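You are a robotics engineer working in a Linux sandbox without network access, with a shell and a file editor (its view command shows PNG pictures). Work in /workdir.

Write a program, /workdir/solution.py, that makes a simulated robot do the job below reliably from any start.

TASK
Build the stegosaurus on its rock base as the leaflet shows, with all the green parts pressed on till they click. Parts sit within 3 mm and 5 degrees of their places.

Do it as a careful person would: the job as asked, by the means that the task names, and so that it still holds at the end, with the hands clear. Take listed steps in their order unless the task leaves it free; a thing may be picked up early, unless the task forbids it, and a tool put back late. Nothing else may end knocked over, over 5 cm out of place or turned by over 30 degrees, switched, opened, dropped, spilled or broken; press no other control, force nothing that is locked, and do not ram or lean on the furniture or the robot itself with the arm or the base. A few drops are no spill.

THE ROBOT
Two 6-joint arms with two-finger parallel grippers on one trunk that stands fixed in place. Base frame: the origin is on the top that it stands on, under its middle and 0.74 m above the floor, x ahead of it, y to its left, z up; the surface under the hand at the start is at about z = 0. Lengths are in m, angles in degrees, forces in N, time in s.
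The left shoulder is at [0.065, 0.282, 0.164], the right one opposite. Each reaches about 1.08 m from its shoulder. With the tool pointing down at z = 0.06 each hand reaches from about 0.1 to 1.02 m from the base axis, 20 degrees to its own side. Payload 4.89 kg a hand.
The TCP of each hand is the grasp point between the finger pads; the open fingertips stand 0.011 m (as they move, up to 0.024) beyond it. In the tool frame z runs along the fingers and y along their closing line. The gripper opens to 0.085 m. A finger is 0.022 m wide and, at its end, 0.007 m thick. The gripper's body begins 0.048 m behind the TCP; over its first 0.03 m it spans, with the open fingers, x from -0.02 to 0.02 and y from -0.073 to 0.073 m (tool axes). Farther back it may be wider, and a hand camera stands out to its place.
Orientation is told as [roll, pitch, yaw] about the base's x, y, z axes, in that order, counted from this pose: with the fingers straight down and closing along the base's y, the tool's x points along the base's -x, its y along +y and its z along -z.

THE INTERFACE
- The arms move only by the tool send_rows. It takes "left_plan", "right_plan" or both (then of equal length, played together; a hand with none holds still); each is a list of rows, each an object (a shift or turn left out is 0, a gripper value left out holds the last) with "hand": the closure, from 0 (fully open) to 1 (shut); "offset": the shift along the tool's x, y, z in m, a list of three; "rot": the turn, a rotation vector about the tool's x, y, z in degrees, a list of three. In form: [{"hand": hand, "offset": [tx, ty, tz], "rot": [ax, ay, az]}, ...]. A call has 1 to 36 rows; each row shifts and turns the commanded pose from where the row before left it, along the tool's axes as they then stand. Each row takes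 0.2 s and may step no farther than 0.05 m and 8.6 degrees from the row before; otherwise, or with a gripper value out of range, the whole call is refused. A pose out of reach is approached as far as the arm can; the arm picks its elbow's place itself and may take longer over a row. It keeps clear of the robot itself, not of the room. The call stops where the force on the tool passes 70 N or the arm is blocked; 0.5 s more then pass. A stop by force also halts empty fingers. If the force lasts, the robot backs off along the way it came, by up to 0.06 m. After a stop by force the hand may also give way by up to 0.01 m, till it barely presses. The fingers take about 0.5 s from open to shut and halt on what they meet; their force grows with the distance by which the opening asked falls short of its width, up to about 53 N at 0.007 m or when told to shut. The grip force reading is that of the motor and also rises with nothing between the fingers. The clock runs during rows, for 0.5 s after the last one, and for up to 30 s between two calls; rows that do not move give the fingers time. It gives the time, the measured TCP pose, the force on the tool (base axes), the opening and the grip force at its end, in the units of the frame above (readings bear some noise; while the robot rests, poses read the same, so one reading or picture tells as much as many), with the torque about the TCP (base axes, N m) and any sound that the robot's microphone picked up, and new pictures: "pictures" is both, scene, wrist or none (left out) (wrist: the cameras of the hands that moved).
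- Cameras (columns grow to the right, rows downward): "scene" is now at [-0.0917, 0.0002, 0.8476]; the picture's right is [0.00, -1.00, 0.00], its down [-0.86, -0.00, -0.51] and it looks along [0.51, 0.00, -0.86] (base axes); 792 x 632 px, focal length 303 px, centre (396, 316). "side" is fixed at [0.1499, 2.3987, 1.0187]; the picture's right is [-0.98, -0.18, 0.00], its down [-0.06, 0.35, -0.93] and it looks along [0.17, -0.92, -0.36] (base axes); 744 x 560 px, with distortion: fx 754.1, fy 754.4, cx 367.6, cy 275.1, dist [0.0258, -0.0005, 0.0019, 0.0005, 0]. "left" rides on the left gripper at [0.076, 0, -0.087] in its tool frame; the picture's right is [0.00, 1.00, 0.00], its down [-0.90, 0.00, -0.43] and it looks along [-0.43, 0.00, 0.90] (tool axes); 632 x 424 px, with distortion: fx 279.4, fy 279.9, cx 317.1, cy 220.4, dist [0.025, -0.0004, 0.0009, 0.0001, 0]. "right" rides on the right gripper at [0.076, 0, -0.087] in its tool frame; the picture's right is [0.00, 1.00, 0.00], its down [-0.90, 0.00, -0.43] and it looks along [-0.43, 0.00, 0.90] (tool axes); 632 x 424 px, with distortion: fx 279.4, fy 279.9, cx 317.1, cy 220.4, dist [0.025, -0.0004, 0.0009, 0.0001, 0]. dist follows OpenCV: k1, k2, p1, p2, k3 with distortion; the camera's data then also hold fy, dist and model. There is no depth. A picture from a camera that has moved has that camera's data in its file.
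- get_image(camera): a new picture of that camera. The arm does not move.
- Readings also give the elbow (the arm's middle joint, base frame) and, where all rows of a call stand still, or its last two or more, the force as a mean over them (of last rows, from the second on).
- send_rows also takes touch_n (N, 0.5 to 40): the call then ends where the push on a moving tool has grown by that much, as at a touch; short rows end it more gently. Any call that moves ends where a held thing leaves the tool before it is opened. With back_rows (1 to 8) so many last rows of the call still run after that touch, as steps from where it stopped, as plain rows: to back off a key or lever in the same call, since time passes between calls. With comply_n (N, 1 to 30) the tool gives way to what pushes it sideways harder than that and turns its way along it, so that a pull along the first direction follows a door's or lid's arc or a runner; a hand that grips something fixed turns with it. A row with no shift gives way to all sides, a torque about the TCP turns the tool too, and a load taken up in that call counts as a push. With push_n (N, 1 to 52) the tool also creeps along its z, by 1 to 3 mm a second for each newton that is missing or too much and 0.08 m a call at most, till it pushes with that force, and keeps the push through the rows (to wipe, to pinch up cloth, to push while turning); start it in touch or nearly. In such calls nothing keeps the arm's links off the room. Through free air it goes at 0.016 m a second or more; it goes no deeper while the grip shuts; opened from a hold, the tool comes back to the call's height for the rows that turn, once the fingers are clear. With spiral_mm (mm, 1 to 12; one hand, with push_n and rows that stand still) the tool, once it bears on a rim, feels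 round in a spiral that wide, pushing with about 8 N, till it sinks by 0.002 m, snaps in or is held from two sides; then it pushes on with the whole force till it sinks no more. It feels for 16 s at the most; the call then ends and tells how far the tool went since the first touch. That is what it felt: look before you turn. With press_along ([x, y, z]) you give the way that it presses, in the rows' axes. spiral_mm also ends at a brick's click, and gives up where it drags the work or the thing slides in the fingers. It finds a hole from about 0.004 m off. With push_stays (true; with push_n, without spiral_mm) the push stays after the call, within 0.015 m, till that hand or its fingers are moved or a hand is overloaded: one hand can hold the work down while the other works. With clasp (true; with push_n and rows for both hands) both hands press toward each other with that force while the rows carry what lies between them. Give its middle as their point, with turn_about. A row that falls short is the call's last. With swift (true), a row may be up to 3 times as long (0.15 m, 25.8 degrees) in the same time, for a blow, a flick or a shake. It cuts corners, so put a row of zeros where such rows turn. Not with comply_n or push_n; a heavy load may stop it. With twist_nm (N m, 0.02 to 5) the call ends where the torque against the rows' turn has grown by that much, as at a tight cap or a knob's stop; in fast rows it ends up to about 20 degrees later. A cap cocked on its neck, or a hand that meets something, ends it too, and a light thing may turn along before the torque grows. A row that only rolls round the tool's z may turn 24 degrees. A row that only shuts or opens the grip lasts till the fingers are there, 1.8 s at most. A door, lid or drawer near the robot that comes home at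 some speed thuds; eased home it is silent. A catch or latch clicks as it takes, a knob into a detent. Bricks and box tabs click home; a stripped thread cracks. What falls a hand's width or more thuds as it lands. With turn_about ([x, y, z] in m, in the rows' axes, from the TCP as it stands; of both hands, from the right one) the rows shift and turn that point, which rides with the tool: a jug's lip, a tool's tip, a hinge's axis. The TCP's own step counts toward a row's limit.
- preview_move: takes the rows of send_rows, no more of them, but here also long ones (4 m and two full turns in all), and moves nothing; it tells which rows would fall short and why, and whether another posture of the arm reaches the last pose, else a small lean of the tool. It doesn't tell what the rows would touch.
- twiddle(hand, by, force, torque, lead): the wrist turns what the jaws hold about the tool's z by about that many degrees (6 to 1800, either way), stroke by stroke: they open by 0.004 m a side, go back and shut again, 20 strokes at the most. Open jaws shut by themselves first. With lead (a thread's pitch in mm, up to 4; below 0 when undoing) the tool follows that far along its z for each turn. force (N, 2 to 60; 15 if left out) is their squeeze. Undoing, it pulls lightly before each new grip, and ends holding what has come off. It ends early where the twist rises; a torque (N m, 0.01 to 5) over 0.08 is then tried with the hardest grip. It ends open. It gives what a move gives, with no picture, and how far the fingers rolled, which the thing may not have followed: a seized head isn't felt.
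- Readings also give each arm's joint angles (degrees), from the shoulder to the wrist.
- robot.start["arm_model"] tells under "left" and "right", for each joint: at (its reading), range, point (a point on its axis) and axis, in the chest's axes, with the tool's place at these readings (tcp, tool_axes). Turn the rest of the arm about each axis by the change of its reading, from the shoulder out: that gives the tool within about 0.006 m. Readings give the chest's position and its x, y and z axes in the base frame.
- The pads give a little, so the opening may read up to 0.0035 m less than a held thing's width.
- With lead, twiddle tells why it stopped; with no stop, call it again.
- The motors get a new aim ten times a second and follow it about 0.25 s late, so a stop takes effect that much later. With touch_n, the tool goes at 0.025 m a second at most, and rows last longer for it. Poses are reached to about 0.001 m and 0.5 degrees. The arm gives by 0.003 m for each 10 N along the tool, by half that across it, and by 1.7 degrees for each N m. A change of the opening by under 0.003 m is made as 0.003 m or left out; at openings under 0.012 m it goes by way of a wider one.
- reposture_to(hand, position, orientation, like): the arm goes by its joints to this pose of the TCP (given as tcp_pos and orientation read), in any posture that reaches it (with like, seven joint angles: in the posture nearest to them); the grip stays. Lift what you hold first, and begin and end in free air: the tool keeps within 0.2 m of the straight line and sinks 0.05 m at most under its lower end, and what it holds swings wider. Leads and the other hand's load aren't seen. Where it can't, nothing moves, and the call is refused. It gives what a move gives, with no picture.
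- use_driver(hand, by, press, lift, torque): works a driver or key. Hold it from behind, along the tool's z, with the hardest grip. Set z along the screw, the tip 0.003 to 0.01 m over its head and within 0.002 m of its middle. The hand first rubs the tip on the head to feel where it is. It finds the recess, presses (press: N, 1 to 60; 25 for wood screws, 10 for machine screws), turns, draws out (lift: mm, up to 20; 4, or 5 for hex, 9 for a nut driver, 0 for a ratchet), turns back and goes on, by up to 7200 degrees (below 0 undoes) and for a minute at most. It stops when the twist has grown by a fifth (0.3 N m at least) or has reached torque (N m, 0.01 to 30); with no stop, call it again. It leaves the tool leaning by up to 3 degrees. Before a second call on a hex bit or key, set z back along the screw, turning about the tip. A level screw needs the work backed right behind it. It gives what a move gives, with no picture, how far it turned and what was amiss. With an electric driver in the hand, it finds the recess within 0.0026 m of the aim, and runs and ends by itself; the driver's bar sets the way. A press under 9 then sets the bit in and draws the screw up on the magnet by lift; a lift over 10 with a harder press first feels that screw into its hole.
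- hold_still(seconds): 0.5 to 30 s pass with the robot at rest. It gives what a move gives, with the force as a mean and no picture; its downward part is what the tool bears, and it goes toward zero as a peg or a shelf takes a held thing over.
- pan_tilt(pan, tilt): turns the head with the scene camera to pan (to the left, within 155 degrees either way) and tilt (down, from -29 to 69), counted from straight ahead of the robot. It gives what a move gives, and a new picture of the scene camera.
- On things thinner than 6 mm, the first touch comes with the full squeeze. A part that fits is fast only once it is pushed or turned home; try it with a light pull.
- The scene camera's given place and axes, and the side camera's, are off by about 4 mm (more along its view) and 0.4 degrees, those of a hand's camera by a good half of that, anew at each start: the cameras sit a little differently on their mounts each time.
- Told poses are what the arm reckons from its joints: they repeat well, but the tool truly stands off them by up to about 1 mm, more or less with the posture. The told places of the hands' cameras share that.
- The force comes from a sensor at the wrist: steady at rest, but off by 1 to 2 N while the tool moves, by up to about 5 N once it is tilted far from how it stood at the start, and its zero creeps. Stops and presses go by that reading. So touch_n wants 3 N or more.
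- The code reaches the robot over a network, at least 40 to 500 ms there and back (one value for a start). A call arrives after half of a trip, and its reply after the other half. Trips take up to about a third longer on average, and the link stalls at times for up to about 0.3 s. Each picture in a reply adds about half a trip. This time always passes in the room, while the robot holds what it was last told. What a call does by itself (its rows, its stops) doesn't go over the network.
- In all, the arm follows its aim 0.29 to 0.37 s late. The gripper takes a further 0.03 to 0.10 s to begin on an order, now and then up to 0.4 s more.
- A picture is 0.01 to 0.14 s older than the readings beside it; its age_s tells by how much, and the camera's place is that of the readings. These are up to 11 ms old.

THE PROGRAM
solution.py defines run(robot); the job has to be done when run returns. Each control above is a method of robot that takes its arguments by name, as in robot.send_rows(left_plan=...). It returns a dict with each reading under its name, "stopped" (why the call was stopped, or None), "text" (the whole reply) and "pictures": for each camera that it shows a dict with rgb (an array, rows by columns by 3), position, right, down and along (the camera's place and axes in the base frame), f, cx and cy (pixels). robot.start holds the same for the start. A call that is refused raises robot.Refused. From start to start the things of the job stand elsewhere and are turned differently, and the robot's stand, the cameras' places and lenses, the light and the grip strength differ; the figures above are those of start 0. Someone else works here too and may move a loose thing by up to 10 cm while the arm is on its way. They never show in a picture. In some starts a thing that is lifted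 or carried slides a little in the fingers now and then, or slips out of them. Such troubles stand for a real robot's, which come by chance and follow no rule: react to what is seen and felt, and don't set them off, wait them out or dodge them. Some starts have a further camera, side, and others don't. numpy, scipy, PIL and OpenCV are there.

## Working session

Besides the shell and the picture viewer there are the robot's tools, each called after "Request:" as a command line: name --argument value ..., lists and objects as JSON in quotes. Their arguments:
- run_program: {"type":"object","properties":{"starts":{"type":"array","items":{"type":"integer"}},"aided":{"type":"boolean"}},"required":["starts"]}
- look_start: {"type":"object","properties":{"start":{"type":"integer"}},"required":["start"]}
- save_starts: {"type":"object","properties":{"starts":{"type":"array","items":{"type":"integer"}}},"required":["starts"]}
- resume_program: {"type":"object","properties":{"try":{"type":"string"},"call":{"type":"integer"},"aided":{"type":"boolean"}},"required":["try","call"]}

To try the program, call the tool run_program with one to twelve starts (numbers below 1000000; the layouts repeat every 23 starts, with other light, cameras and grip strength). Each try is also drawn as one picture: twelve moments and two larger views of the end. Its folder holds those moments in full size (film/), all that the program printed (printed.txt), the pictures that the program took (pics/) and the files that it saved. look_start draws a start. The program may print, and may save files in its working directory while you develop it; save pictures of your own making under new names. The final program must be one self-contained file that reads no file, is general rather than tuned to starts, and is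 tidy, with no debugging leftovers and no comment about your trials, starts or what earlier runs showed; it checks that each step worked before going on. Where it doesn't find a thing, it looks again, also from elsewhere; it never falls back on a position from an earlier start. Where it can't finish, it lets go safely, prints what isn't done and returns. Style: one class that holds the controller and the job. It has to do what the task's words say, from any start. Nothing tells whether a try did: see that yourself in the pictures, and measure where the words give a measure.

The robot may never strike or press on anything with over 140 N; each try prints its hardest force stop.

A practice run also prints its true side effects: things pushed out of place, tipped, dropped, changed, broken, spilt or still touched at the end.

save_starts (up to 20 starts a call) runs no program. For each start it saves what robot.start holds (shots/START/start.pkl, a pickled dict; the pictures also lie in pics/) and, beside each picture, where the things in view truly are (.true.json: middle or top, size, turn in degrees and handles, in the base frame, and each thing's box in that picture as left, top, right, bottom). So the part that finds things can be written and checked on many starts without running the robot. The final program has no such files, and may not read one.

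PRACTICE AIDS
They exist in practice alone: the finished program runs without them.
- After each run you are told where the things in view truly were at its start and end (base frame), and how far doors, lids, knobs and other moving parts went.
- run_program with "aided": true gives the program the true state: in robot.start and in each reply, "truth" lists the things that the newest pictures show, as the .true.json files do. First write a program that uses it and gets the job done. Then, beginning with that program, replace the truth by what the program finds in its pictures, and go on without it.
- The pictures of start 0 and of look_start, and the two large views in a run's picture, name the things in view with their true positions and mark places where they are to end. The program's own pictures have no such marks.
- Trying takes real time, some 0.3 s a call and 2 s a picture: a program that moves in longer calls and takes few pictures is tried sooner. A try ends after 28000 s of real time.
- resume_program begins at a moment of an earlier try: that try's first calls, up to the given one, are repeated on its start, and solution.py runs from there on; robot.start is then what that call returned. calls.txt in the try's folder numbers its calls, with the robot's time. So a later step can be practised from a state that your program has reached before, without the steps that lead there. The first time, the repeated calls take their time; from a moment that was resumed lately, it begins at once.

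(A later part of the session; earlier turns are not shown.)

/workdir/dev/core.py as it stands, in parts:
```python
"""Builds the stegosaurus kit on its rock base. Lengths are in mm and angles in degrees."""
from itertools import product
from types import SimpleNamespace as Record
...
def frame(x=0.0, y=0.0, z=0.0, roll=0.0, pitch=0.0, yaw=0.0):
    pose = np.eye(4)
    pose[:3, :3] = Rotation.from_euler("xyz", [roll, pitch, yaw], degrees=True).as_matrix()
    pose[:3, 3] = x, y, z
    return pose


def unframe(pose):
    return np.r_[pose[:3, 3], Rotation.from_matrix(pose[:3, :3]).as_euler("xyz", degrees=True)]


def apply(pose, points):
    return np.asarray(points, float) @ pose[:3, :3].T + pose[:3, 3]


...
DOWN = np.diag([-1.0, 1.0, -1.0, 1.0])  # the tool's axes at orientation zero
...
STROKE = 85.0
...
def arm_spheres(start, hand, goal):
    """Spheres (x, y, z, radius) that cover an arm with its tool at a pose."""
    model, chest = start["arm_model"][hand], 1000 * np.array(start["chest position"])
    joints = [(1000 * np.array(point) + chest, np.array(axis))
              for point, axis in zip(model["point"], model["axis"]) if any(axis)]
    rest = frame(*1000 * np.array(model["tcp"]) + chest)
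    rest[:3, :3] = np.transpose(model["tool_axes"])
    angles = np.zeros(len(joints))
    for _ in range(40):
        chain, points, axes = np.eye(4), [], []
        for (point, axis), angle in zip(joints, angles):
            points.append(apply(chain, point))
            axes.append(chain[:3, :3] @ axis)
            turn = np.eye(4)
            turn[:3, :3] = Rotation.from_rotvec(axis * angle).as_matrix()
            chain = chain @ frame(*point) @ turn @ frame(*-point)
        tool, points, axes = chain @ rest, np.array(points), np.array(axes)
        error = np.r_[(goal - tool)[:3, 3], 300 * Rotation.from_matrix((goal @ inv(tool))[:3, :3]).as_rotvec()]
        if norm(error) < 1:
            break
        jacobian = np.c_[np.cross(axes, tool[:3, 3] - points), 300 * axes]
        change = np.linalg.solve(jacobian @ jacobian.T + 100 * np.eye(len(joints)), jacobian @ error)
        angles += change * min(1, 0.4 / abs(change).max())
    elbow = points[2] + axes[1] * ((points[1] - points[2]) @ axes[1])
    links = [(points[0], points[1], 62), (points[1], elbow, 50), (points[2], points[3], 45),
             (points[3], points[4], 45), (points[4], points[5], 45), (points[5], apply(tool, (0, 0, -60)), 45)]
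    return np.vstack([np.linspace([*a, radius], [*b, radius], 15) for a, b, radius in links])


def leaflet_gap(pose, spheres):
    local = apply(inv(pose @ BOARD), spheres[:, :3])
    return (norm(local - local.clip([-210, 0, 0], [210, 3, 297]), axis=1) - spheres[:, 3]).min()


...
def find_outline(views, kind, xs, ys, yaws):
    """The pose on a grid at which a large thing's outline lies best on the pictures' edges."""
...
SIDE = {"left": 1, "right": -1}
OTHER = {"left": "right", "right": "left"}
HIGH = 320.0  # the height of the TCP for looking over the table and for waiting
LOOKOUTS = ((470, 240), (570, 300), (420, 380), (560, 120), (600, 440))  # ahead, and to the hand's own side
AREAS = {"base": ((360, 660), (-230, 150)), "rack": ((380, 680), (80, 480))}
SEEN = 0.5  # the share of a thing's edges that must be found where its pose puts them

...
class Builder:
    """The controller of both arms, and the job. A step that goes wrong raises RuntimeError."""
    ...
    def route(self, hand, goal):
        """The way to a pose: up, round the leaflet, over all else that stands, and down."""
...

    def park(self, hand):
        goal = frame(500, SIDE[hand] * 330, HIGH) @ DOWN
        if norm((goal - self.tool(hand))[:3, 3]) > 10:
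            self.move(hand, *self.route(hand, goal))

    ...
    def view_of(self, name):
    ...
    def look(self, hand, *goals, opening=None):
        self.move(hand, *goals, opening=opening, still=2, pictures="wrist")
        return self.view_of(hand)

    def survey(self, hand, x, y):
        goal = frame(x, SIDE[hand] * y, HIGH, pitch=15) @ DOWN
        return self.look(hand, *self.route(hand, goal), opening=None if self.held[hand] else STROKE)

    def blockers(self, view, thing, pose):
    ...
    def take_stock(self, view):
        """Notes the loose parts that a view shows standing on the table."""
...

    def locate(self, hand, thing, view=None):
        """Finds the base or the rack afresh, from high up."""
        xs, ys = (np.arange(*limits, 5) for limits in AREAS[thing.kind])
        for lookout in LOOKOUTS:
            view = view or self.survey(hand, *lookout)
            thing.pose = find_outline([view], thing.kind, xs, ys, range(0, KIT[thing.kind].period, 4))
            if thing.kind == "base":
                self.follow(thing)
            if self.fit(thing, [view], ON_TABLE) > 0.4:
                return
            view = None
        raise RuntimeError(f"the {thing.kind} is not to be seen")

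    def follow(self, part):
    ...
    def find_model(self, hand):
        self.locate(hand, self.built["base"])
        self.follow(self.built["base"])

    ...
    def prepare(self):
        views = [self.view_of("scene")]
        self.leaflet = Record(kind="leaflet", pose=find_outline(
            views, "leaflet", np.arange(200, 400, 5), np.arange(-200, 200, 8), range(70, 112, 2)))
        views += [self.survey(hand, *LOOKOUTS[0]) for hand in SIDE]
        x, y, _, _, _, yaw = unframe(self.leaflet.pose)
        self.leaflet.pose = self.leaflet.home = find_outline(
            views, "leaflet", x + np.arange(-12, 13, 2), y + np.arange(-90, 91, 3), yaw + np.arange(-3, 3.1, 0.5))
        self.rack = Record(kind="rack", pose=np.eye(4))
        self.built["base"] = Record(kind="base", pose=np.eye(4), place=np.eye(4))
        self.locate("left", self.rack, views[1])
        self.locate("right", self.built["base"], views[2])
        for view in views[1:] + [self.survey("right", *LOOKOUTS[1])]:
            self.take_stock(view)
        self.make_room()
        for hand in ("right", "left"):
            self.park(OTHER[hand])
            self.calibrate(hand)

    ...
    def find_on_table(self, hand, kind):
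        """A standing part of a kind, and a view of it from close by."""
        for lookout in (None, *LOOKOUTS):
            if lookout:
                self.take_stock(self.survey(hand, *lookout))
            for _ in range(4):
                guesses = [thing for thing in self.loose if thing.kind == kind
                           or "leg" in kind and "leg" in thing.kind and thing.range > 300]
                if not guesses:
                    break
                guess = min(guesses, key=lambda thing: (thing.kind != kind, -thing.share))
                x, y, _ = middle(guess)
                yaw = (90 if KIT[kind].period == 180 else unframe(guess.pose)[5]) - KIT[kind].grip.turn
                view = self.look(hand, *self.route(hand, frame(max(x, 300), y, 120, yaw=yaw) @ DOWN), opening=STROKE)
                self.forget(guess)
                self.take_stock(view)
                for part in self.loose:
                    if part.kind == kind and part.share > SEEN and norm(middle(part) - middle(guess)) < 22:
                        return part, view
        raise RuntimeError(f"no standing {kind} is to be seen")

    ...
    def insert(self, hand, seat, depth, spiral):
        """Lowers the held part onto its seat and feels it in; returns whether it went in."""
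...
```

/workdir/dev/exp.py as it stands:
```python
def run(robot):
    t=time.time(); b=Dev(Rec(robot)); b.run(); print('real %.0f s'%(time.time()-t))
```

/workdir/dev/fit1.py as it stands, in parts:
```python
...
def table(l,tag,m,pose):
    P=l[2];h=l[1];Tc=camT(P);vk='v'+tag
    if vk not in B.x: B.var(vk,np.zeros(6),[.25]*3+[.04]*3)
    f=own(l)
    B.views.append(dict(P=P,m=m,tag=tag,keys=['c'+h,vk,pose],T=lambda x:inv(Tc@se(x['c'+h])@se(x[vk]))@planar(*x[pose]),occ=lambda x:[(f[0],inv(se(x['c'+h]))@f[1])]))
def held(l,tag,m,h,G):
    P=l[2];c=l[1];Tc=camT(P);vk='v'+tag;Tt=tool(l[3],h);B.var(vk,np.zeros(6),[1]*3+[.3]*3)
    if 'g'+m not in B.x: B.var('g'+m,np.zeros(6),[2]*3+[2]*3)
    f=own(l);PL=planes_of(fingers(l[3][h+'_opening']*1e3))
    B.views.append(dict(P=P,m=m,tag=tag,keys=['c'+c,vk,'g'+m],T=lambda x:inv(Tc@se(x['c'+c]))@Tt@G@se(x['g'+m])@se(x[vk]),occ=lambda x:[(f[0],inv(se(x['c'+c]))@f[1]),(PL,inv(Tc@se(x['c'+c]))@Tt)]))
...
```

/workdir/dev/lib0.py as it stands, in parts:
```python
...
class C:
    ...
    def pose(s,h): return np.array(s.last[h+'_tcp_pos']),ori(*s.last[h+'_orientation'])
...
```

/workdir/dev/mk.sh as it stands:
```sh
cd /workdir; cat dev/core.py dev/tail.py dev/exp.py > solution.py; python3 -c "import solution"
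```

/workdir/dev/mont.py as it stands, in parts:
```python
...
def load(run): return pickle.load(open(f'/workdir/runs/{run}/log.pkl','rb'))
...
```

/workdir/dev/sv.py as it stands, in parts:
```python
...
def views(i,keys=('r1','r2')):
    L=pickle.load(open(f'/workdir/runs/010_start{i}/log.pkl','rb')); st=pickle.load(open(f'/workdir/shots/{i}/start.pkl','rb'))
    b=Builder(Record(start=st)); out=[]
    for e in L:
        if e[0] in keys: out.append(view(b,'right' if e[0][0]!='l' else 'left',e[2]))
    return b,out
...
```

```bash
cd /workdir && sed -n 840,1140p dev/core.py; cat dev/tail.py
```

```text
                self.take_stock(self.survey(hand, *lookout))
            for _ in range(4):
                guesses = [thing for thing in self.loose if thing.kind == kind
                           or "leg" in kind and "leg" in thing.kind and thing.range > 300]
                if not guesses:
                    break
                guess = min(guesses, key=lambda thing: (thing.kind != kind, -thing.share))
                x, y, _ = middle(guess)
                yaw = (90 if KIT[kind].period == 180 else unframe(guess.pose)[5]) - KIT[kind].grip.turn
                view = self.look(hand, *self.route(hand, frame(max(x, 300), y, 120, yaw=yaw) @ DOWN), opening=STROKE)
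                self.forget(guess)
                self.take_stock(view)
                for part in self.loose:
                    if part.kind == kind and part.share > SEEN and norm(middle(part) - middle(guess)) < 22:
                        return part, view
        raise RuntimeError(f"no standing {kind} is to be seen")

    def find_in_rack(self, hand, kind):
        """A part of a kind in the rack, and a view of it."""
        model = KIT[kind]
        for shift in (0, 40, -40):
            x, y, _, _, _, yaw = unframe(self.rack.pose @ frame(shift))
            goal = frame(x, y, 130, yaw=wrap(yaw - 90, 180)) @ DOWN
            view = self.look(hand, *self.route(hand, goal), opening=STROKE)
            if self.fit(self.rack, [view], ON_TABLE, (8, 4, 2)) < 0.4:
                self.locate(hand, self.rack)
                continue
            parts = [Record(kind=kind, pose=self.rack.pose @ place) for place in RACK_SLOTS]
            if model.colour:
                mask = colour_mask(view, model.colour)
                parts = [part for part in parts if mask[silhouette(view, model.solids, part.pose)].mean() > 0.4]
            for part in parts:
                part.share = self.fit(part, [view], (0.5, 0.5, 0.3, 1, 1, 1), (3, 2))
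            if parts and max(part.share for part in parts) > SEEN:
                return max(parts, key=lambda part: part.share), view
        raise RuntimeError(f"no {kind} is to be seen in the rack")

    def grasp(self, part, lean):
        """The tool's pose for taking a standing part."""
        grip = KIT[part.kind].grip
        x, y, z = apply(part.pose, (grip.x, 0, grip.tip + 11 * np.sin(np.radians(abs(lean)))))
        return frame(x, y, z, pitch=lean, yaw=unframe(part.pose)[5] - grip.turn) @ frame(z=reach(grip.width)) @ DOWN

    def choose_grasp(self, hand, part, above):
        """The lean and opening with which the hand gets at a part best."""
        options = []
        for lean in (0, 15, -15, 30, -30):
            for margin in (14, 9):
                opening = KIT[part.kind].grip.width + margin
                gap = self.clearance(self.grasp(part, lean), opening, part)
                options.append((min(gap, 2) - 0.03 * abs(lean) + 0.02 * margin, lean, opening))
        for _, lean, opening in sorted(options, reverse=True):
            grasp = self.grasp(part, lean)
            if self.reaches(hand, above @ grasp, frame(-3, z=-3) @ grasp, frame(z=70) @ grasp):
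                return lean, opening
        raise RuntimeError(f"the {part.kind} is out of reach")

    def take(self, step):
        hand, model = step.hand, KIT[step.kind]
        on_table = model.colour in ("green", "cream")
        part, view = (self.find_on_table if on_table else self.find_in_rack)(hand, step.kind)
        if model.period == 180 and (inv(part.pose) @ self.built["base"].pose)[0, 0] < 0:
            part.pose = part.pose @ frame(yaw=180)
        above = frame(z=model.corners[:, 2].max() - model.grip.tip + 10)
        lean, opening = self.choose_grasp(hand, part, above)
        close = self.look(hand, above @ self.grasp(part, lean), opening=opening)
        spread = ON_TABLE if on_table else ON_MODEL
        self.fit(part, [view, close], spread, (3, 2))
        if self.agreement(part, close) < 0.4:
            self.forget(part)
            raise RuntimeError(f"the {step.kind} is no longer where it was")
        grasp = self.grasp(part, lean)
        self.move(hand, above @ grasp)
        if self.move(hand, grasp, stride=10, touch_n=6) and (self.tool(hand) - grasp)[2, 3] > 3:
            raise RuntimeError(f"the fingers met something on their way to the {step.kind}")
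        self.grip(hand, 0)
        self.forget(part)
        if not -4 < self.opening(hand) - model.grip.width < 3:
            self.grip(hand, opening)
            raise RuntimeError(f"the fingers did not close on the {step.kind}")
        part.origin, part.pose = part.pose, inv(self.tool(hand)) @ part.pose
        self.held[hand] = part
        self.move(hand, frame(z=15) @ self.tool(hand), stride=6)

    # ------------------------------------------------------------ holding the model

    def give_aid(self, hand, aid):
        """Has the hand hold the model as a step needs it, or wait aside."""
        if self.aid[hand] != aid:
            self.withdraw(hand)
        if aid is None:
            self.park(hand)
        elif self.aid[hand] is None:
            self.park(OTHER[hand])
            (self.hold_head if aid == "head" else self.hold_down)(hand, aid)

    def approach_model(self, hand, name, pose, opening):
        """Brings the hand to a pose relative to a part of the model, and measures that part from there."""
        for _ in range(3):
            view = self.look(hand, *self.route(hand, self.built[name].pose @ pose), opening=opening)
            if self.measure_model(name, [view]):
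                return upright(self.built[name].pose)
            self.find_model(hand)
        raise RuntimeError(f"the {name} is not to be seen on the model")

    def hold_down(self, hand, force):
        side = SIDE[hand]
        spot = frame(side * 40, 0, 31, pitch=side * 15) @ frame(z=reach(0) + 4, yaw=90 + 90 * side) @ DOWN
        back = self.approach_model(hand, "back", frame(z=45) @ spot, 0)
        self.aid[hand] = force
        self.move(hand, back @ spot, stride=15)
        self.push(hand, 8, 2)
        if abs((self.tool(hand) - back @ spot)[2, 3] + 5) > 4:
            raise RuntimeError("the fingers missed the model's back")
        self.push(hand, force, 1.6, push_stays=True)

    def hold_head(self, hand, aid):
        grip = frame(-5, 0, 7, pitch=-55) @ frame(z=16) @ DOWN
        neck = self.approach_model(hand, "neck", frame(-73, 0, 70) @ frame(pitch=-20) @ DOWN, 45)
        grip = neck @ inv(self.built["neck"].place) @ self.built["head"].place @ grip
        self.aid[hand] = aid
        self.move(hand, grip @ frame(z=-55))
        self.move(hand, grip, stride=10, touch_n=5)
        self.grip(hand, 0)
        if abs(self.opening(hand) - KIT["head"].grip.width) > 4:
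            raise RuntimeError("the fingers missed the model's head")

    def withdraw(self, hand):
        if self.aid[hand] == "head":
            self.grip(hand, 45)
            self.move(hand, self.tool(hand) @ frame(z=-60), stride=15)
        elif self.aid[hand]:
            self.move(hand, frame(z=55) @ self.tool(hand), stride=6)
        self.aid[hand] = None

    # ------------------------------------------------------------ fitting a part

    def measure_load(self, hand, views):
        """Finds how the part sits in the fingers, where it may have slid."""
        part = self.held[hand]
        gripped = part.pose
        if self.fit(part, views, IN_HAND) > SEEN:
            return
        results = []
        for x, z, pitch in product((0, 5, -5), (0, 5, 10), (0, 12, -12)):
            part.pose = frame(x, 0, z, pitch=pitch) @ gripped
            results.append((self.fit(part, views[:1], (5, 5, 5, 8, 8, 8), (12, 6, 3, 2)), part.pose))
        share, part.pose = max(results, key=lambda result: result[0])
        if share < SEEN:
            part.pose = gripped
            raise RuntimeError(f"the {part.kind} has shifted in the fingers")

    def aim(self, step):
        """Measures the held part and its seat from both sides; returns the seat's pose."""
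        hand, part, parent = step.hand, self.held[step.hand], self.built[step.parent]
        for _ in range(3):
            seat = upright(parent.pose @ step.seat)
            spots = [seat @ frame(y=side * 40) @ inv(part.pose) for side in (1, -1)]
            spots.sort(key=lambda spot: norm((spot - self.tool(hand))[:2, 3]))
            lift = frame(z=self.flying_height(hand, *spots) - spots[0][2, 3])
            views = [self.look(hand, *self.route(hand, lift @ spots[0])), self.look(hand, lift @ spots[1])]
            self.measure_load(hand, views)
            if self.measure_model(step.parent, views):
                seat = upright(parent.pose @ step.seat)
                self.move(hand, lift @ seat @ inv(part.pose))
                return seat
            if self.aid[OTHER[hand]] is None:
                self.find_model(hand)
        raise RuntimeError(f"the {step.parent} is not to be seen on the model")

    def insert(self, hand, seat, depth, spiral):
        """Lowers the held part onto its seat and feels it in; returns whether it went in."""
        part = self.held[hand]

        def gap():
            return (self.tool(hand) @ part.pose - seat)[2, 3]

        self.move(hand, frame(z=depth + 2.5) @ seat @ inv(part.pose), stride=12, still=1)
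        self.push(hand, 6, 0.4 * depth + 0.4)
        if gap() > depth - 2.8:
            self.push(hand, 8, 0.6, spiral_mm=spiral)
        if 2.5 < gap() < depth - 2.8:
            self.push(hand, 9, 1.6)
        return gap() < 2.8

    def let_go(self, hand):
        part = self.held[hand]
        self.push(hand, 1, 1.4)
        self.held[hand] = None
        self.grip(hand, KIT[part.kind].grip.width + 9)
        return part

    def press_home(self, step):
        """Presses a green part from above with shut fingers until it clicks."""
        hand, part, model = step.hand, self.built[step.name], KIT[step.kind]
        top = part.pose @ frame(z=model.corners[:, 2].max() + reach(0), yaw=-model.grip.turn) @ DOWN
        self.rise(hand, top[2, 3] + 15 - self.tool(hand)[2, 3])
        self.move(hand, frame(z=15) @ top, opening=0, still=3)
        self.move(hand, frame(z=4) @ top)
        self.push(hand, 8, 1.8)
        if abs((self.tool(hand) - top)[2, 3]) < 4:
            for force in (30, 40, 51):
                if not self.clicked:
                    self.push(hand, force, 1.8)
        self.push(hand, 1, 1.6)

    def inspect(self, step):
        """Looks whether a part sits on its seat."""
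        hand, part, parent = step.hand, self.built[step.name], self.built[step.parent]
        self.rise(hand, self.flying_height(hand, self.tool(hand), self.tool(hand)) - self.tool(hand)[2, 3])
        over = self.tool(hand)
        for side in (1, -1):
            view = self.look(hand, frame(*parent.pose[:3, 1] * side * 40) @ over)
            if self.measure_model(step.parent, [view]):
                share = self.fit(part, [view], ON_MODEL)
                error = unframe(inv(parent.pose @ step.seat) @ part.pose)
                self.follow(parent)
                if share > 0.4 and norm(error[:3]) < 3 and norm(error[3:]) < 5:
                    return True
        return False

    def attach(self, step):
        hand, green = step.hand, KIT[step.kind].colour == "green"
        self.clicked = False
        for spiral in (3, 3, 5, 5):
            seat = self.aim(step)
            if self.insert(hand, seat, step.depth, spiral):
                break
            self.push(hand, 1, 1)
            self.rise(hand, step.depth + 8)
        else:
            raise RuntimeError(f"the {step.name} does not go in")
        if green and not self.clicked:
            self.push(hand, 26, 2)
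        part = self.built[step.name] = self.let_go(hand)
        part.pose, part.place = seat, self.built[step.parent].place @ step.seat
        if green and not self.clicked:
            self.press_home(step)
        if not self.inspect(step):
            del self.built[step.name]
            raise RuntimeError(f"the {step.name} does not sit on its seat")
        if green and not self.clicked:
            print(f"No click was heard from the {step.name}.")

    # ------------------------------------------------------------ the whole job

    def put_back(self, hand):
        """Sets the held part down where it was taken from."""
        part = self.held[hand]
        spot = upright(part.origin)
        self.move(hand, *self.route(hand, frame(z=15) @ spot @ inv(part.pose)))
        self.insert(hand, spot, 5, 3)
        self.let_go(hand).pose = spot
        if KIT[part.kind].colour in ("green", "cream"):
            self.loose.append(part)

    def stand_down(self):
        """Frees both hands and takes them out of the way."""
        for hand in SIDE:
            self.withdraw(hand)
            if self.held[hand] and self.opening(hand) < KIT[self.held[hand].kind].grip.width - 4:
                self.held[hand] = None
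            self.rise(hand, 20)
            if self.held[hand]:
                self.put_back(hand)
            self.park(hand)

    def do(self, step):
        for attempt in range(4):
            try:
                self.withdraw(step.hand)
                self.give_aid(OTHER[step.hand], step.aid)
                self.take(step)
                return self.attach(step)
            except RuntimeError as trouble:
                print(f"{step.name}, attempt {attempt + 1}: {trouble}")
                self.stand_down()
        raise RuntimeError(f"the {step.name} could not be fitted")

    def tidy(self):
        self.stand_down()
        if self.leaflet.pose is not self.leaflet.home:
            self.slide_leaflet(self.leaflet.home)

    def build(self):
        self.prepare()
        for each in STEPS:
            self.do(each)

    def run(self):
        for task in (self.build, self.tidy):
            try:
                task()
            except (RuntimeError, self.robot.Refused) as trouble:
                print(f"Stopped: {trouble}")
        missing = [each.name for each in STEPS if each.name not in self.built]
        print("Not fitted: " + ", ".join(missing) if missing else "The stegosaurus is built.")


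def run(robot):
    Builder(robot).run()


import pickle, time, warnings
np.set_printoptions(suppress=True,precision=2,linewidth=170)
class Rec:
    def __init__(s,r,n=0): s._r=r; s.n=n; s.start=r.start; s.Refused=r.Refused
    def __getattr__(s,k):
        f=getattr(s._r,k)
        def g(**a):
            s.n+=1; return f(**a)
        return g
class Dev(Builder):
    quiet=0
    def say(s,*a): print('[%d %.0f]'%(s.robot.n,s.reply['time']),*a)
    def fit(s,thing,views,spread,radii=(5,3,2),calibrate=False):
        p0=thing.pose; r=super().fit(thing,views,spread,radii,calibrate)
        if not s.quiet and spread[0]!=.5 and spread[3]<8: s.say('  fit',thing.kind,'held' if thing is s.held[views[0].hand] else 'agree' if spread[0]==.3 else '','%.2f'%r,unframe(thing.pose),'d',unframe(inv(p0)@thing.pose),unframe(s.mount_error[views[0].hand]) if calibrate else '')
        return r
    def take_stock(s,v):
        s.quiet=1; super().take_stock(v); s.quiet=0
        s.say('  stock','; '.join('%s %s %.2f r%d'%(t.kind,unframe(t.pose)[[0,1,5]].round(),t.share,t.range) for t in s.loose))
    def send(s,hand,rows,**o):
        try: return super().send(hand,rows,**o)
        finally:
            extra=[l for l in s.reply['text'].split('\n') if not l.startswith(('stops so far','left_','right_','time','chest','head pan','left joints','right joints'))]
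            if extra: s.say('  TEXT',hand,' | '.join(extra))
    def push(s,hand,force,seconds,**o):
        super().push(hand,force,seconds,**o)
        d=unframe(inv(s.seat)@s.tool(hand)@s.held[hand].pose) if s.held[hand] else unframe(s.tool(hand)@DOWN)
        s.say('  ','spiral' if 'spiral_mm' in o else 'push',hand,force,d,'F',s.reply[hand+'_wrist_force'],'open %.1f'%s.opening(hand))
    def insert(s,hand,seat,*a): s.seat=seat; return super().insert(hand,seat,*a)
    def choose_grasp(s,*a):
        r=super().choose_grasp(*a); s.say('  grasp',r,'gap %.1f'%s.clearance(s.grasp(a[1],r[0]),r[1],a[1])); return r
    def slide_leaflet(s,g): s.say('SLIDE',unframe(s.leaflet.pose),unframe(g)); super().slide_leaflet(g)
    def view_of(s,name):
        v=super().view_of(name)
        pickle.dump(({k:x for k,x in s.reply.items() if k!='pictures'},s.reply['pictures'][name]),open('v%03d_%s.pkl'%(s.robot.n,name),'wb'))
        return v
    def do(s,st):
        s.save(st.name); s.say('=====',st.name); super().do(st)
    def save(s,name):
        d={k:v for k,v in vars(s).items() if k not in('robot','reply')}; d['start']={k:v for k,v in s.start.items() if k!='pictures'}
        pickle.dump((d,s.robot.n),open(name.replace(' ','_')+'.pkl','wb'))
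    @classmethod
    def resume(c,robot,f):
        s=c.__new__(c); d,n=pickle.load(open('/workdir/runs/'+f+'.pkl','rb')); vars(s).update(d); s.robot=Rec(robot,n); s.reply=robot.start; return s
```

```bash
cd /workdir && python3 - <<'E'
s=open('dev/core.py').read()
s=s.replace('''HIGH = 320.0  # the height of the TCP for looking over the table and for waiting
LOOKOUTS = ((470, 240), (570, 300), (420, 380), (560, 120), (600, 440))  # ahead, and to the hand's own side
''','''HIGH = 320.0  # the height of the TCP for looking over the table and for waiting
# How far ahead, how far to its own side and how far turned a hand looks over the table.
LOOKOUTS = ((470, 240, 0), (450, 240, 50), (570, 300, 0), (420, 380, 0), (560, 120, 0), (600, 440, 0))
''')
s=s.replace('''    def park(self, hand):
        goal = frame(500, SIDE[hand] * 330, HIGH) @ DOWN
        if norm''','''    def room(self, hand, pose):
        """The gap between an arm and the leaflet with the tool at a pose."""
        return leaflet_gap(self.leaflet.pose, arm_spheres(self.start, hand, pose))

    def park(self, hand):
        spots = [frame(x, SIDE[hand] * y, HIGH) @ DOWN for x, y in ((500, 330), (440, 300), (470, 240))]
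        goal = max(spots, key=lambda spot: min(self.room(hand, spot), 20))
        if norm''')
s=s.replace('''    def survey(self, hand, x, y):
        goal = frame(x, SIDE[hand] * y, HIGH, pitch=15) @ DOWN
        return self.look(hand, *self.route(hand, goal), opening=None if self.held[hand] else STROKE)
''','''    def surveys(self, hand):
        """Views over the table, one from each lookout that the leaflet leaves free."""
        for index, (x, y, yaw) in enumerate(LOOKOUTS):
            goal = frame(x, SIDE[hand] * y, HIGH, pitch=15, yaw=SIDE[hand] * yaw) @ DOWN
            if index == 0 or self.room(hand, goal) > 12:
                yield self.look(hand, *self.route(hand, goal), opening=None if self.held[hand] else STROKE)
''')
s=s.replace('''    def locate(self, hand, thing, view=None):
        """Finds the base or the rack afresh, from high up."""
        xs, ys = (np.arange(*limits, 5) for limits in AREAS[thing.kind])
        for lookout in LOOKOUTS:
            view = view or self.survey(hand, *lookout)
            thing.pose''','''    def locate(self, thing, views):
        """Finds the base or the rack afresh, in the first of the views that shows it."""
        xs, ys = (np.arange(*limits, 5) for limits in AREAS[thing.kind])
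        for view in views:
            thing.pose''')
s=s.replace('''                return
            view = None
        raise RuntimeError(f"the {thing.kind} is not to be seen")''','''                return
        raise RuntimeError(f"the {thing.kind} is not to be seen")''')
s=s.replace('''        self.locate(hand, self.built["base"])
''','''        self.locate(self.built["base"], self.surveys(hand))
''')
s=s.replace('''        views += [self.survey(hand, *LOOKOUTS[0]) for hand in SIDE]
''','''        left, right = self.surveys("left"), self.surveys("right")
        views += [next(left), next(right)]
''')
s=s.replace('''        self.locate("left", self.rack, views[1])
        self.locate("right", self.built["base"], views[2])
        for view in views[1:] + [self.survey("right", *LOOKOUTS[1])]:
''','''        self.locate(self.rack, chain(views[1:2], left))
        self.locate(self.built["base"], chain(views[2:], right))
        for view in chain(views[1:], islice(right, 1)):
''')
s=s.replace("from itertools import product","from itertools import chain, islice, product")
s=s.replace('''        for lookout in (None, *LOOKOUTS):
            if lookout:
                self.take_stock(self.survey(hand, *lookout))
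''','''        for overview in chain([None], self.surveys(hand)):
            if overview:
                self.take_stock(overview)
''')
s=s.replace("self.locate(hand, self.rack)","self.locate(self.rack, self.surveys(hand))")
s=s.replace('''        chain, points, axes = np.eye(4), [], []
        for (point, axis), angle in zip(joints, angles):
            points.append(apply(chain, point))
            axes.append(chain[:3, :3] @ axis)
            turn = np.eye(4)
            turn[:3, :3] = Rotation.from_rotvec(axis * angle).as_matrix()
            chain = chain @ frame(*point) @ turn @ frame(*-point)
        tool, points, axes = chain @ rest,''','''        link, points, axes = np.eye(4), [], []
        for (point, axis), angle in zip(joints, angles):
            points.append(apply(link, point))
            axes.append(link[:3, :3] @ axis)
            turn = np.eye(4)
            turn[:3, :3] = Rotation.from_rotvec(axis * angle).as_matrix()
            link = link @ frame(*point) @ turn @ frame(*-point)
        tool, points, axes = link @ rest,''')
s=s.replace('''        if self.leaflet.pose is not self.leaflet.home:
            self.slide''','''        if self.leaflet.pose is not self.leaflet.home:
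            self.slide''')
s=s.replace('''        self.leaflet = Record(kind="leaflet", pose=find_outline(
            views, "leaflet", np.arange(200, 400, 5), np.arange(-200, 200, 8), range(70, 112, 2)))
''','''        rough = find_outline(views, "leaflet", np.arange(200, 400, 5), np.arange(-200, 200, 8), range(70, 112, 2))
        self.leaflet = Record(kind="leaflet", pose=rough, home=rough)
''')
s=s.replace("x, y, _, _, _, yaw = unframe(self.leaflet.pose)","x, y, _, _, _, yaw = unframe(rough)")
open('dev/core.py','w').write(s)
E
grep -n "survey" dev/core.py; sh dev/mk.sh; cat > /tmp/t1.py <<'E'
import sys,pickle; sys.path.insert(0,'/workdir/dev'); from core import *
np.set_printoptions(suppress=True,precision=0,linewidth=170)
L=pickle.load(open('/workdir/dev/leaf.pkl','rb'))
print(type(L), L[0])
for i in range(23):
    st=pickle.load(open('/workdir/shots/%d/start.pkl'%i,'rb'))
    b=Builder(Record(start=st))
    rough=find_outline([b.view_of('scene')],"leaflet", np.arange(200, 400, 5), np.arange(-200, 200, 8), range(70, 112, 2))
    b.leaflet=Record(pose=rough)
    print(i,unframe(rough)[[0,1,5]],*[np.array([b.room(h,frame(x,SIDE[h]*y,HIGH,pitch=15,yaw=SIDE[h]*w)@DOWN) for x,y,w in LOOKOUTS]+[b.room(h,frame(x,SIDE[h]*y,HIGH)@DOWN) for x,y in ((500, 330), (440, 300), (470, 240))]) for h in SIDE])
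E
python3 /tmp/t1.py
```

```text
605:    def surveys(self, hand):
748:        self.locate(self.built["base"], self.surveys(hand))
757:        left, right = self.surveys("left"), self.surveys("right")
846:        for overview in chain([None], self.surveys(hand)):
873:                self.locate(self.rack, self.surveys(hand))
<class 'dict'> (np.int64(342), np.int64(69), np.float64(88.00000000000003))
0 [345.  64.  88.] [103. 100.  66.  74.  91.  33.  88.  99. 116.] [148. 146. 125. 129. 135. 116. 137. 143. 156.]
1 [325. -24.  88.] [111. 109.  83.  89.  98.  69.  99. 109. 123.] [80. 78. 49. 56. 69. 30. 67. 80. 94.]
2 [310.  40. 100.] [48. 47. 25. 28. 38. 22. 37. 49. 61.] [124. 121.  94. 100. 110.  77. 111. 120. 135.]
3 [285. -32.  96.] [88. 86. 75. 74. 79. 73. 80. 84. 95.] [61. 60. 28. 35. 51.  2. 47. 63. 75.]
4 [ 310. -128.   88.] [178. 175. 162. 164. 167. 160. 170. 173. 184.] [ 54.  54.  20.  28.  45. -15.  41.  58.  69.]
5 [325.   0.  82.] [115. 112.  81.  88. 101.  56. 100. 111. 127.] [87. 86. 65. 68. 76. 59. 76. 85. 99.]
6 [265. -88.  94.] [129. 124. 123. 118. 122. 118. 120. 123. 131.] [ 28.  27.  -6.   2.  20. -40.  14.  33.  44.]
7 [265. -96.  92.] [133. 130. 126. 123. 126. 123. 125. 128. 137.] [ 21.  21. -13.  -5.  14. -47.   8.  27.  37.]
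8 [290.   8.  94.] [57. 56. 37. 40. 48. 36. 47. 58. 70.] [77. 75. 50. 55. 65. 37. 64. 78. 90.]
9 [305. -40.  84.] [111. 109.  85.  90.  99.  72.  99. 109. 123.] [48. 46. 20. 25. 37. 11. 35. 50. 62.]
10 [290.  24.  98.] [45. 44. 27. 29. 37. 29. 36. 45. 57.] [ 94.  92.  66.  71.  82.  51.  81.  93. 106.]
11 [330.  96.  92.] [73. 72. 38. 46. 64.  4. 59. 74. 88.] [164. 161. 142. 147. 151. 136. 154. 159. 171.]
12 [265.  64.  88.] [ 23.  21. -12.  -4.  15. -37.   8.  27.  38.] [103. 101.  94.  93.  96.  92.  96.  99. 109.]
13 [320.  32.  94.] [68. 66. 38. 44. 57. 21. 55. 69. 81.] [115. 113.  87.  93. 102.  73. 103. 112. 127.]
14 [270.  32.  92.] [28. 27.  4.  8. 19.  5. 16. 32. 42.] [76. 75. 58. 61. 67. 59. 67. 77. 88.]
15 [275. -80.  86.] [119. 118. 103. 105. 109. 103. 111. 117. 128.] [ 11.  10. -23. -16.   4. -37.  -3.  17.  26.]
16 [ 305. -136.   90.] [184. 180. 170. 171. 173. 171. 175. 178. 188.] [ 55.  54.  21.  29.  46. -14.  41.  58.  70.]
17 [315.  64.  86.] [80. 78. 44. 52. 69. 12. 65. 80. 94.] [129. 127. 112. 114. 119. 110. 120. 125. 137.]
18 [305. -24.  92.] [ 91.  90.  70.  73.  81.  65.  81.  90. 103.] [71. 69. 39. 46. 60. 19. 57. 72. 85.]
19 [275. -96.  90.] [135. 133. 124. 124. 126. 124. 128. 131. 141.] [ 25.  24.  -9.  -2.  17. -44.  11.  30.  40.]
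20 [305. -64.  90.] [122. 121. 104. 106. 112. 100. 113. 120. 132.] [ 55.  54.  22.  29.  46. -10.  41.  58.  70.]
21 [ 295. -136.   86.] [177. 175. 162. 164. 166. 162. 169. 173. 183.] [ 34.  33.   0.   8.  26. -35.  20.  38.  49.]
22 [290. -48.  86.] [103. 101.  81.  84.  92.  75.  92. 102. 114.] [34. 33.  5. 10. 24. -4. 21. 38. 49.]
```

```bash
cd /workdir && sed -i 's/LOOKOUTS = ((470, 240, 0), (450, 240, 50)/LOOKOUTS = ((460, 240, 0), (440, 240, 50)/' dev/core.py && sh dev/mk.sh
```

```text
(no output)
```

Request:
run_program --starts '[5]'

```text
start 5: the program ran to its end; ended at 1028 s after 502 calls; force stops 0; side effects: none; picture: runs/018_start5/film.png
truly, at the start (base frame, m): rock base middle [0.485, -0.06, 0.011], turned 118.0 degrees; model belly middle [0.541, -0.377, 0.016], turned 84.0 degrees; red back plate middle [0.564, 0.282, 0.03], turned 99.0 degrees; orange back plate middle [0.519, 0.174, 0.026], turned 99.0 degrees; orange back plate middle [0.497, 0.322, 0.026], turned 99.0 degrees; yellow back plate middle [0.571, 0.232, 0.023], turned 99.0 degrees; pink back plate middle [0.504, 0.273, 0.02], turned 99.0 degrees; yellow back plate middle [0.512, 0.223, 0.023], turned 99.0 degrees; pink back plate middle [0.556, 0.331, 0.02], turned 99.0 degrees; tail spike middle [0.489, 0.372, 0.024], turned 99.0 degrees; tail spike middle [0.549, 0.381, 0.024], turned 99.0 degrees; title plaque middle [0.579, 0.183, 0.018], turned 99.0 degrees; thin leg middle [0.631, -0.284, 0.022], turned 92.0 degrees; thin leg middle [0.605, -0.374, 0.022], turned 90.0 degrees; thick leg middle [0.643, -0.329, 0.022], turned 103.0 degrees; thick leg middle [0.65, -0.416, 0.022], turned 91.0 degrees
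truly, at the end (base frame, m): rock base middle [0.489, -0.063, 0.011], turned 118.0 degrees; model belly middle [0.488, -0.065, 0.066], turned 118.0 degrees; red back plate middle [0.564, 0.282, 0.03], turned 99.0 degrees; orange back plate middle [0.519, 0.174, 0.026], turned 99.0 degrees; orange back plate middle [0.497, 0.322, 0.026], turned 99.0 degrees; yellow back plate middle [0.571, 0.232, 0.023], turned 99.0 degrees; yellow back plate middle [0.512, 0.223, 0.023], turned 99.0 degrees; pink back plate middle [0.556, 0.331, 0.02], turned 99.0 degrees; tail spike middle [0.489, 0.372, 0.024], turned 99.0 degrees; tail spike middle [0.549, 0.381, 0.024], turned 99.0 degrees; title plaque middle [0.529, -0.043, 0.019], turned 118.0 degrees; thin leg middle [0.497, -0.111, 0.036], turned 118.0 degrees; thin leg middle [0.521, -0.098, 0.036], turned 118.0 degrees; thick leg middle [0.484, -0.016, 0.036], turned 117.0 degrees; thick leg middle [0.45, -0.033, 0.036], turned 118.0 degrees; model back middle [0.488, -0.065, 0.093], turned 117.0 degrees
    0.      0.06  118.07] d [-0.35 -0.37  0.47 -0.    0.01 -0.04] 
[462 946]    push right 6 [-0.15 -0.29  5.22  0.1   0.13  0.05] F [-0.1, -0.9, 4.1] open 24.0
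[463 952]   TEXT right the right tool went since the first touch: [-0.0008, -0.0012, -0.0008] | stopped in row 3 (right hand): it sank and bears again, or is held from two sides; the commanded pose is now the measured one
[463 952]    spiral right 8 [-0.57  0.91  4.31 -0.58 -0.57  0.11] F [0.9, 1.1, -0.1] open 24.0
[464 954]    push right 1 [-0.53  0.78  4.31 -0.58 -0.57  0.11] F [1.2, -0.4, 2.0] open 24.0
[468 960]   fit head held 0.85 [  -6.07   -0.33   27.58  179.49   15.43 -179.7 ] d [ 0.39 -0.26  0.04 -0.68 -1.66 -0.3 ] 
[468 960]   fit neck  0.81 [ 520.88 -127.21   74.79   -0.     -0.04  117.85] d [ 0.   -0.29 -0.24 -0.01 -0.1  -0.21] 
[471 967]    push right 6 [-0.27 -0.47  5.35  0.19 -0.12 -0.05] F [-0.3, -0.5, 4.9] open 24.0
[472 973]   TEXT right the right tool went since the first touch: [-0.0014, -0.001, -0.0005] | stopped in row 3 (right hand): it sank and bears again, or is held from two sides; the commanded pose is now the measured one
[472 973]    spiral right 8 [-0.44  0.72  4.74 -0.58 -0.63  0.06] F [1.3, 1.0, 0.3] open 24.0
[473 975]    push right 1 [-0.49  0.5   4.65 -0.58 -0.53  0.06] F [1.7, -0.2, 1.9] open 24.0
[477 981]   fit head held 0.80 [  -6.07   -0.26   27.52  179.7    15.59 -179.73] d [ 0.01  0.08  0.06  0.22 -0.17  0.03] 
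[477 981]   fit neck  0.80 [ 520.8  -127.79   75.19   -0.01   -0.03  117.94] d [-0.48  0.34  0.4  -0.01  0.01  0.09] 
[480 987]    push right 6 [ 0.07 -0.63  4.5  -0.08  0.01 -0.28] F [0.1, -0.9, 7.2] open 24.0
[481 993]   TEXT right the right tool went since the first touch: [-0.0007, -0.0009, -0.0005] | stopped in row 3 (right hand): it sank and bears again, or is held from two sides; the commanded pose is now the measured one
[481 993]    spiral right 8 [-0.1   0.13  4.29 -0.47 -0.69 -0.07] F [1.4, 1.2, 0.8] open 24.0
[482 995]    push right 1 [-0.19  0.04  4.39 -0.47 -0.59 -0.17] F [1.4, 0.0, -0.1] open 24.0
head, attempt 4: the head does not go in
[492 1014]    push right 6 [-0.52 -0.32  0.84 -0.09  0.41 -0.12] F [-1.4, -0.3, 6.9] open 24.0
[493 1016]    push right 1 [-0.38 -0.45  1.03 -0.08  0.01 -0.02] F [0.1, -1.1, 0.7] open 24.0
Stopped: the head could not be fitted
Not fitted: head, front orange plate, red plate, hind orange plate, pink neck plate, yellow neck plate, yellow tail plate, pink tail plate, inner spike, outer spike
real 1972 s
```

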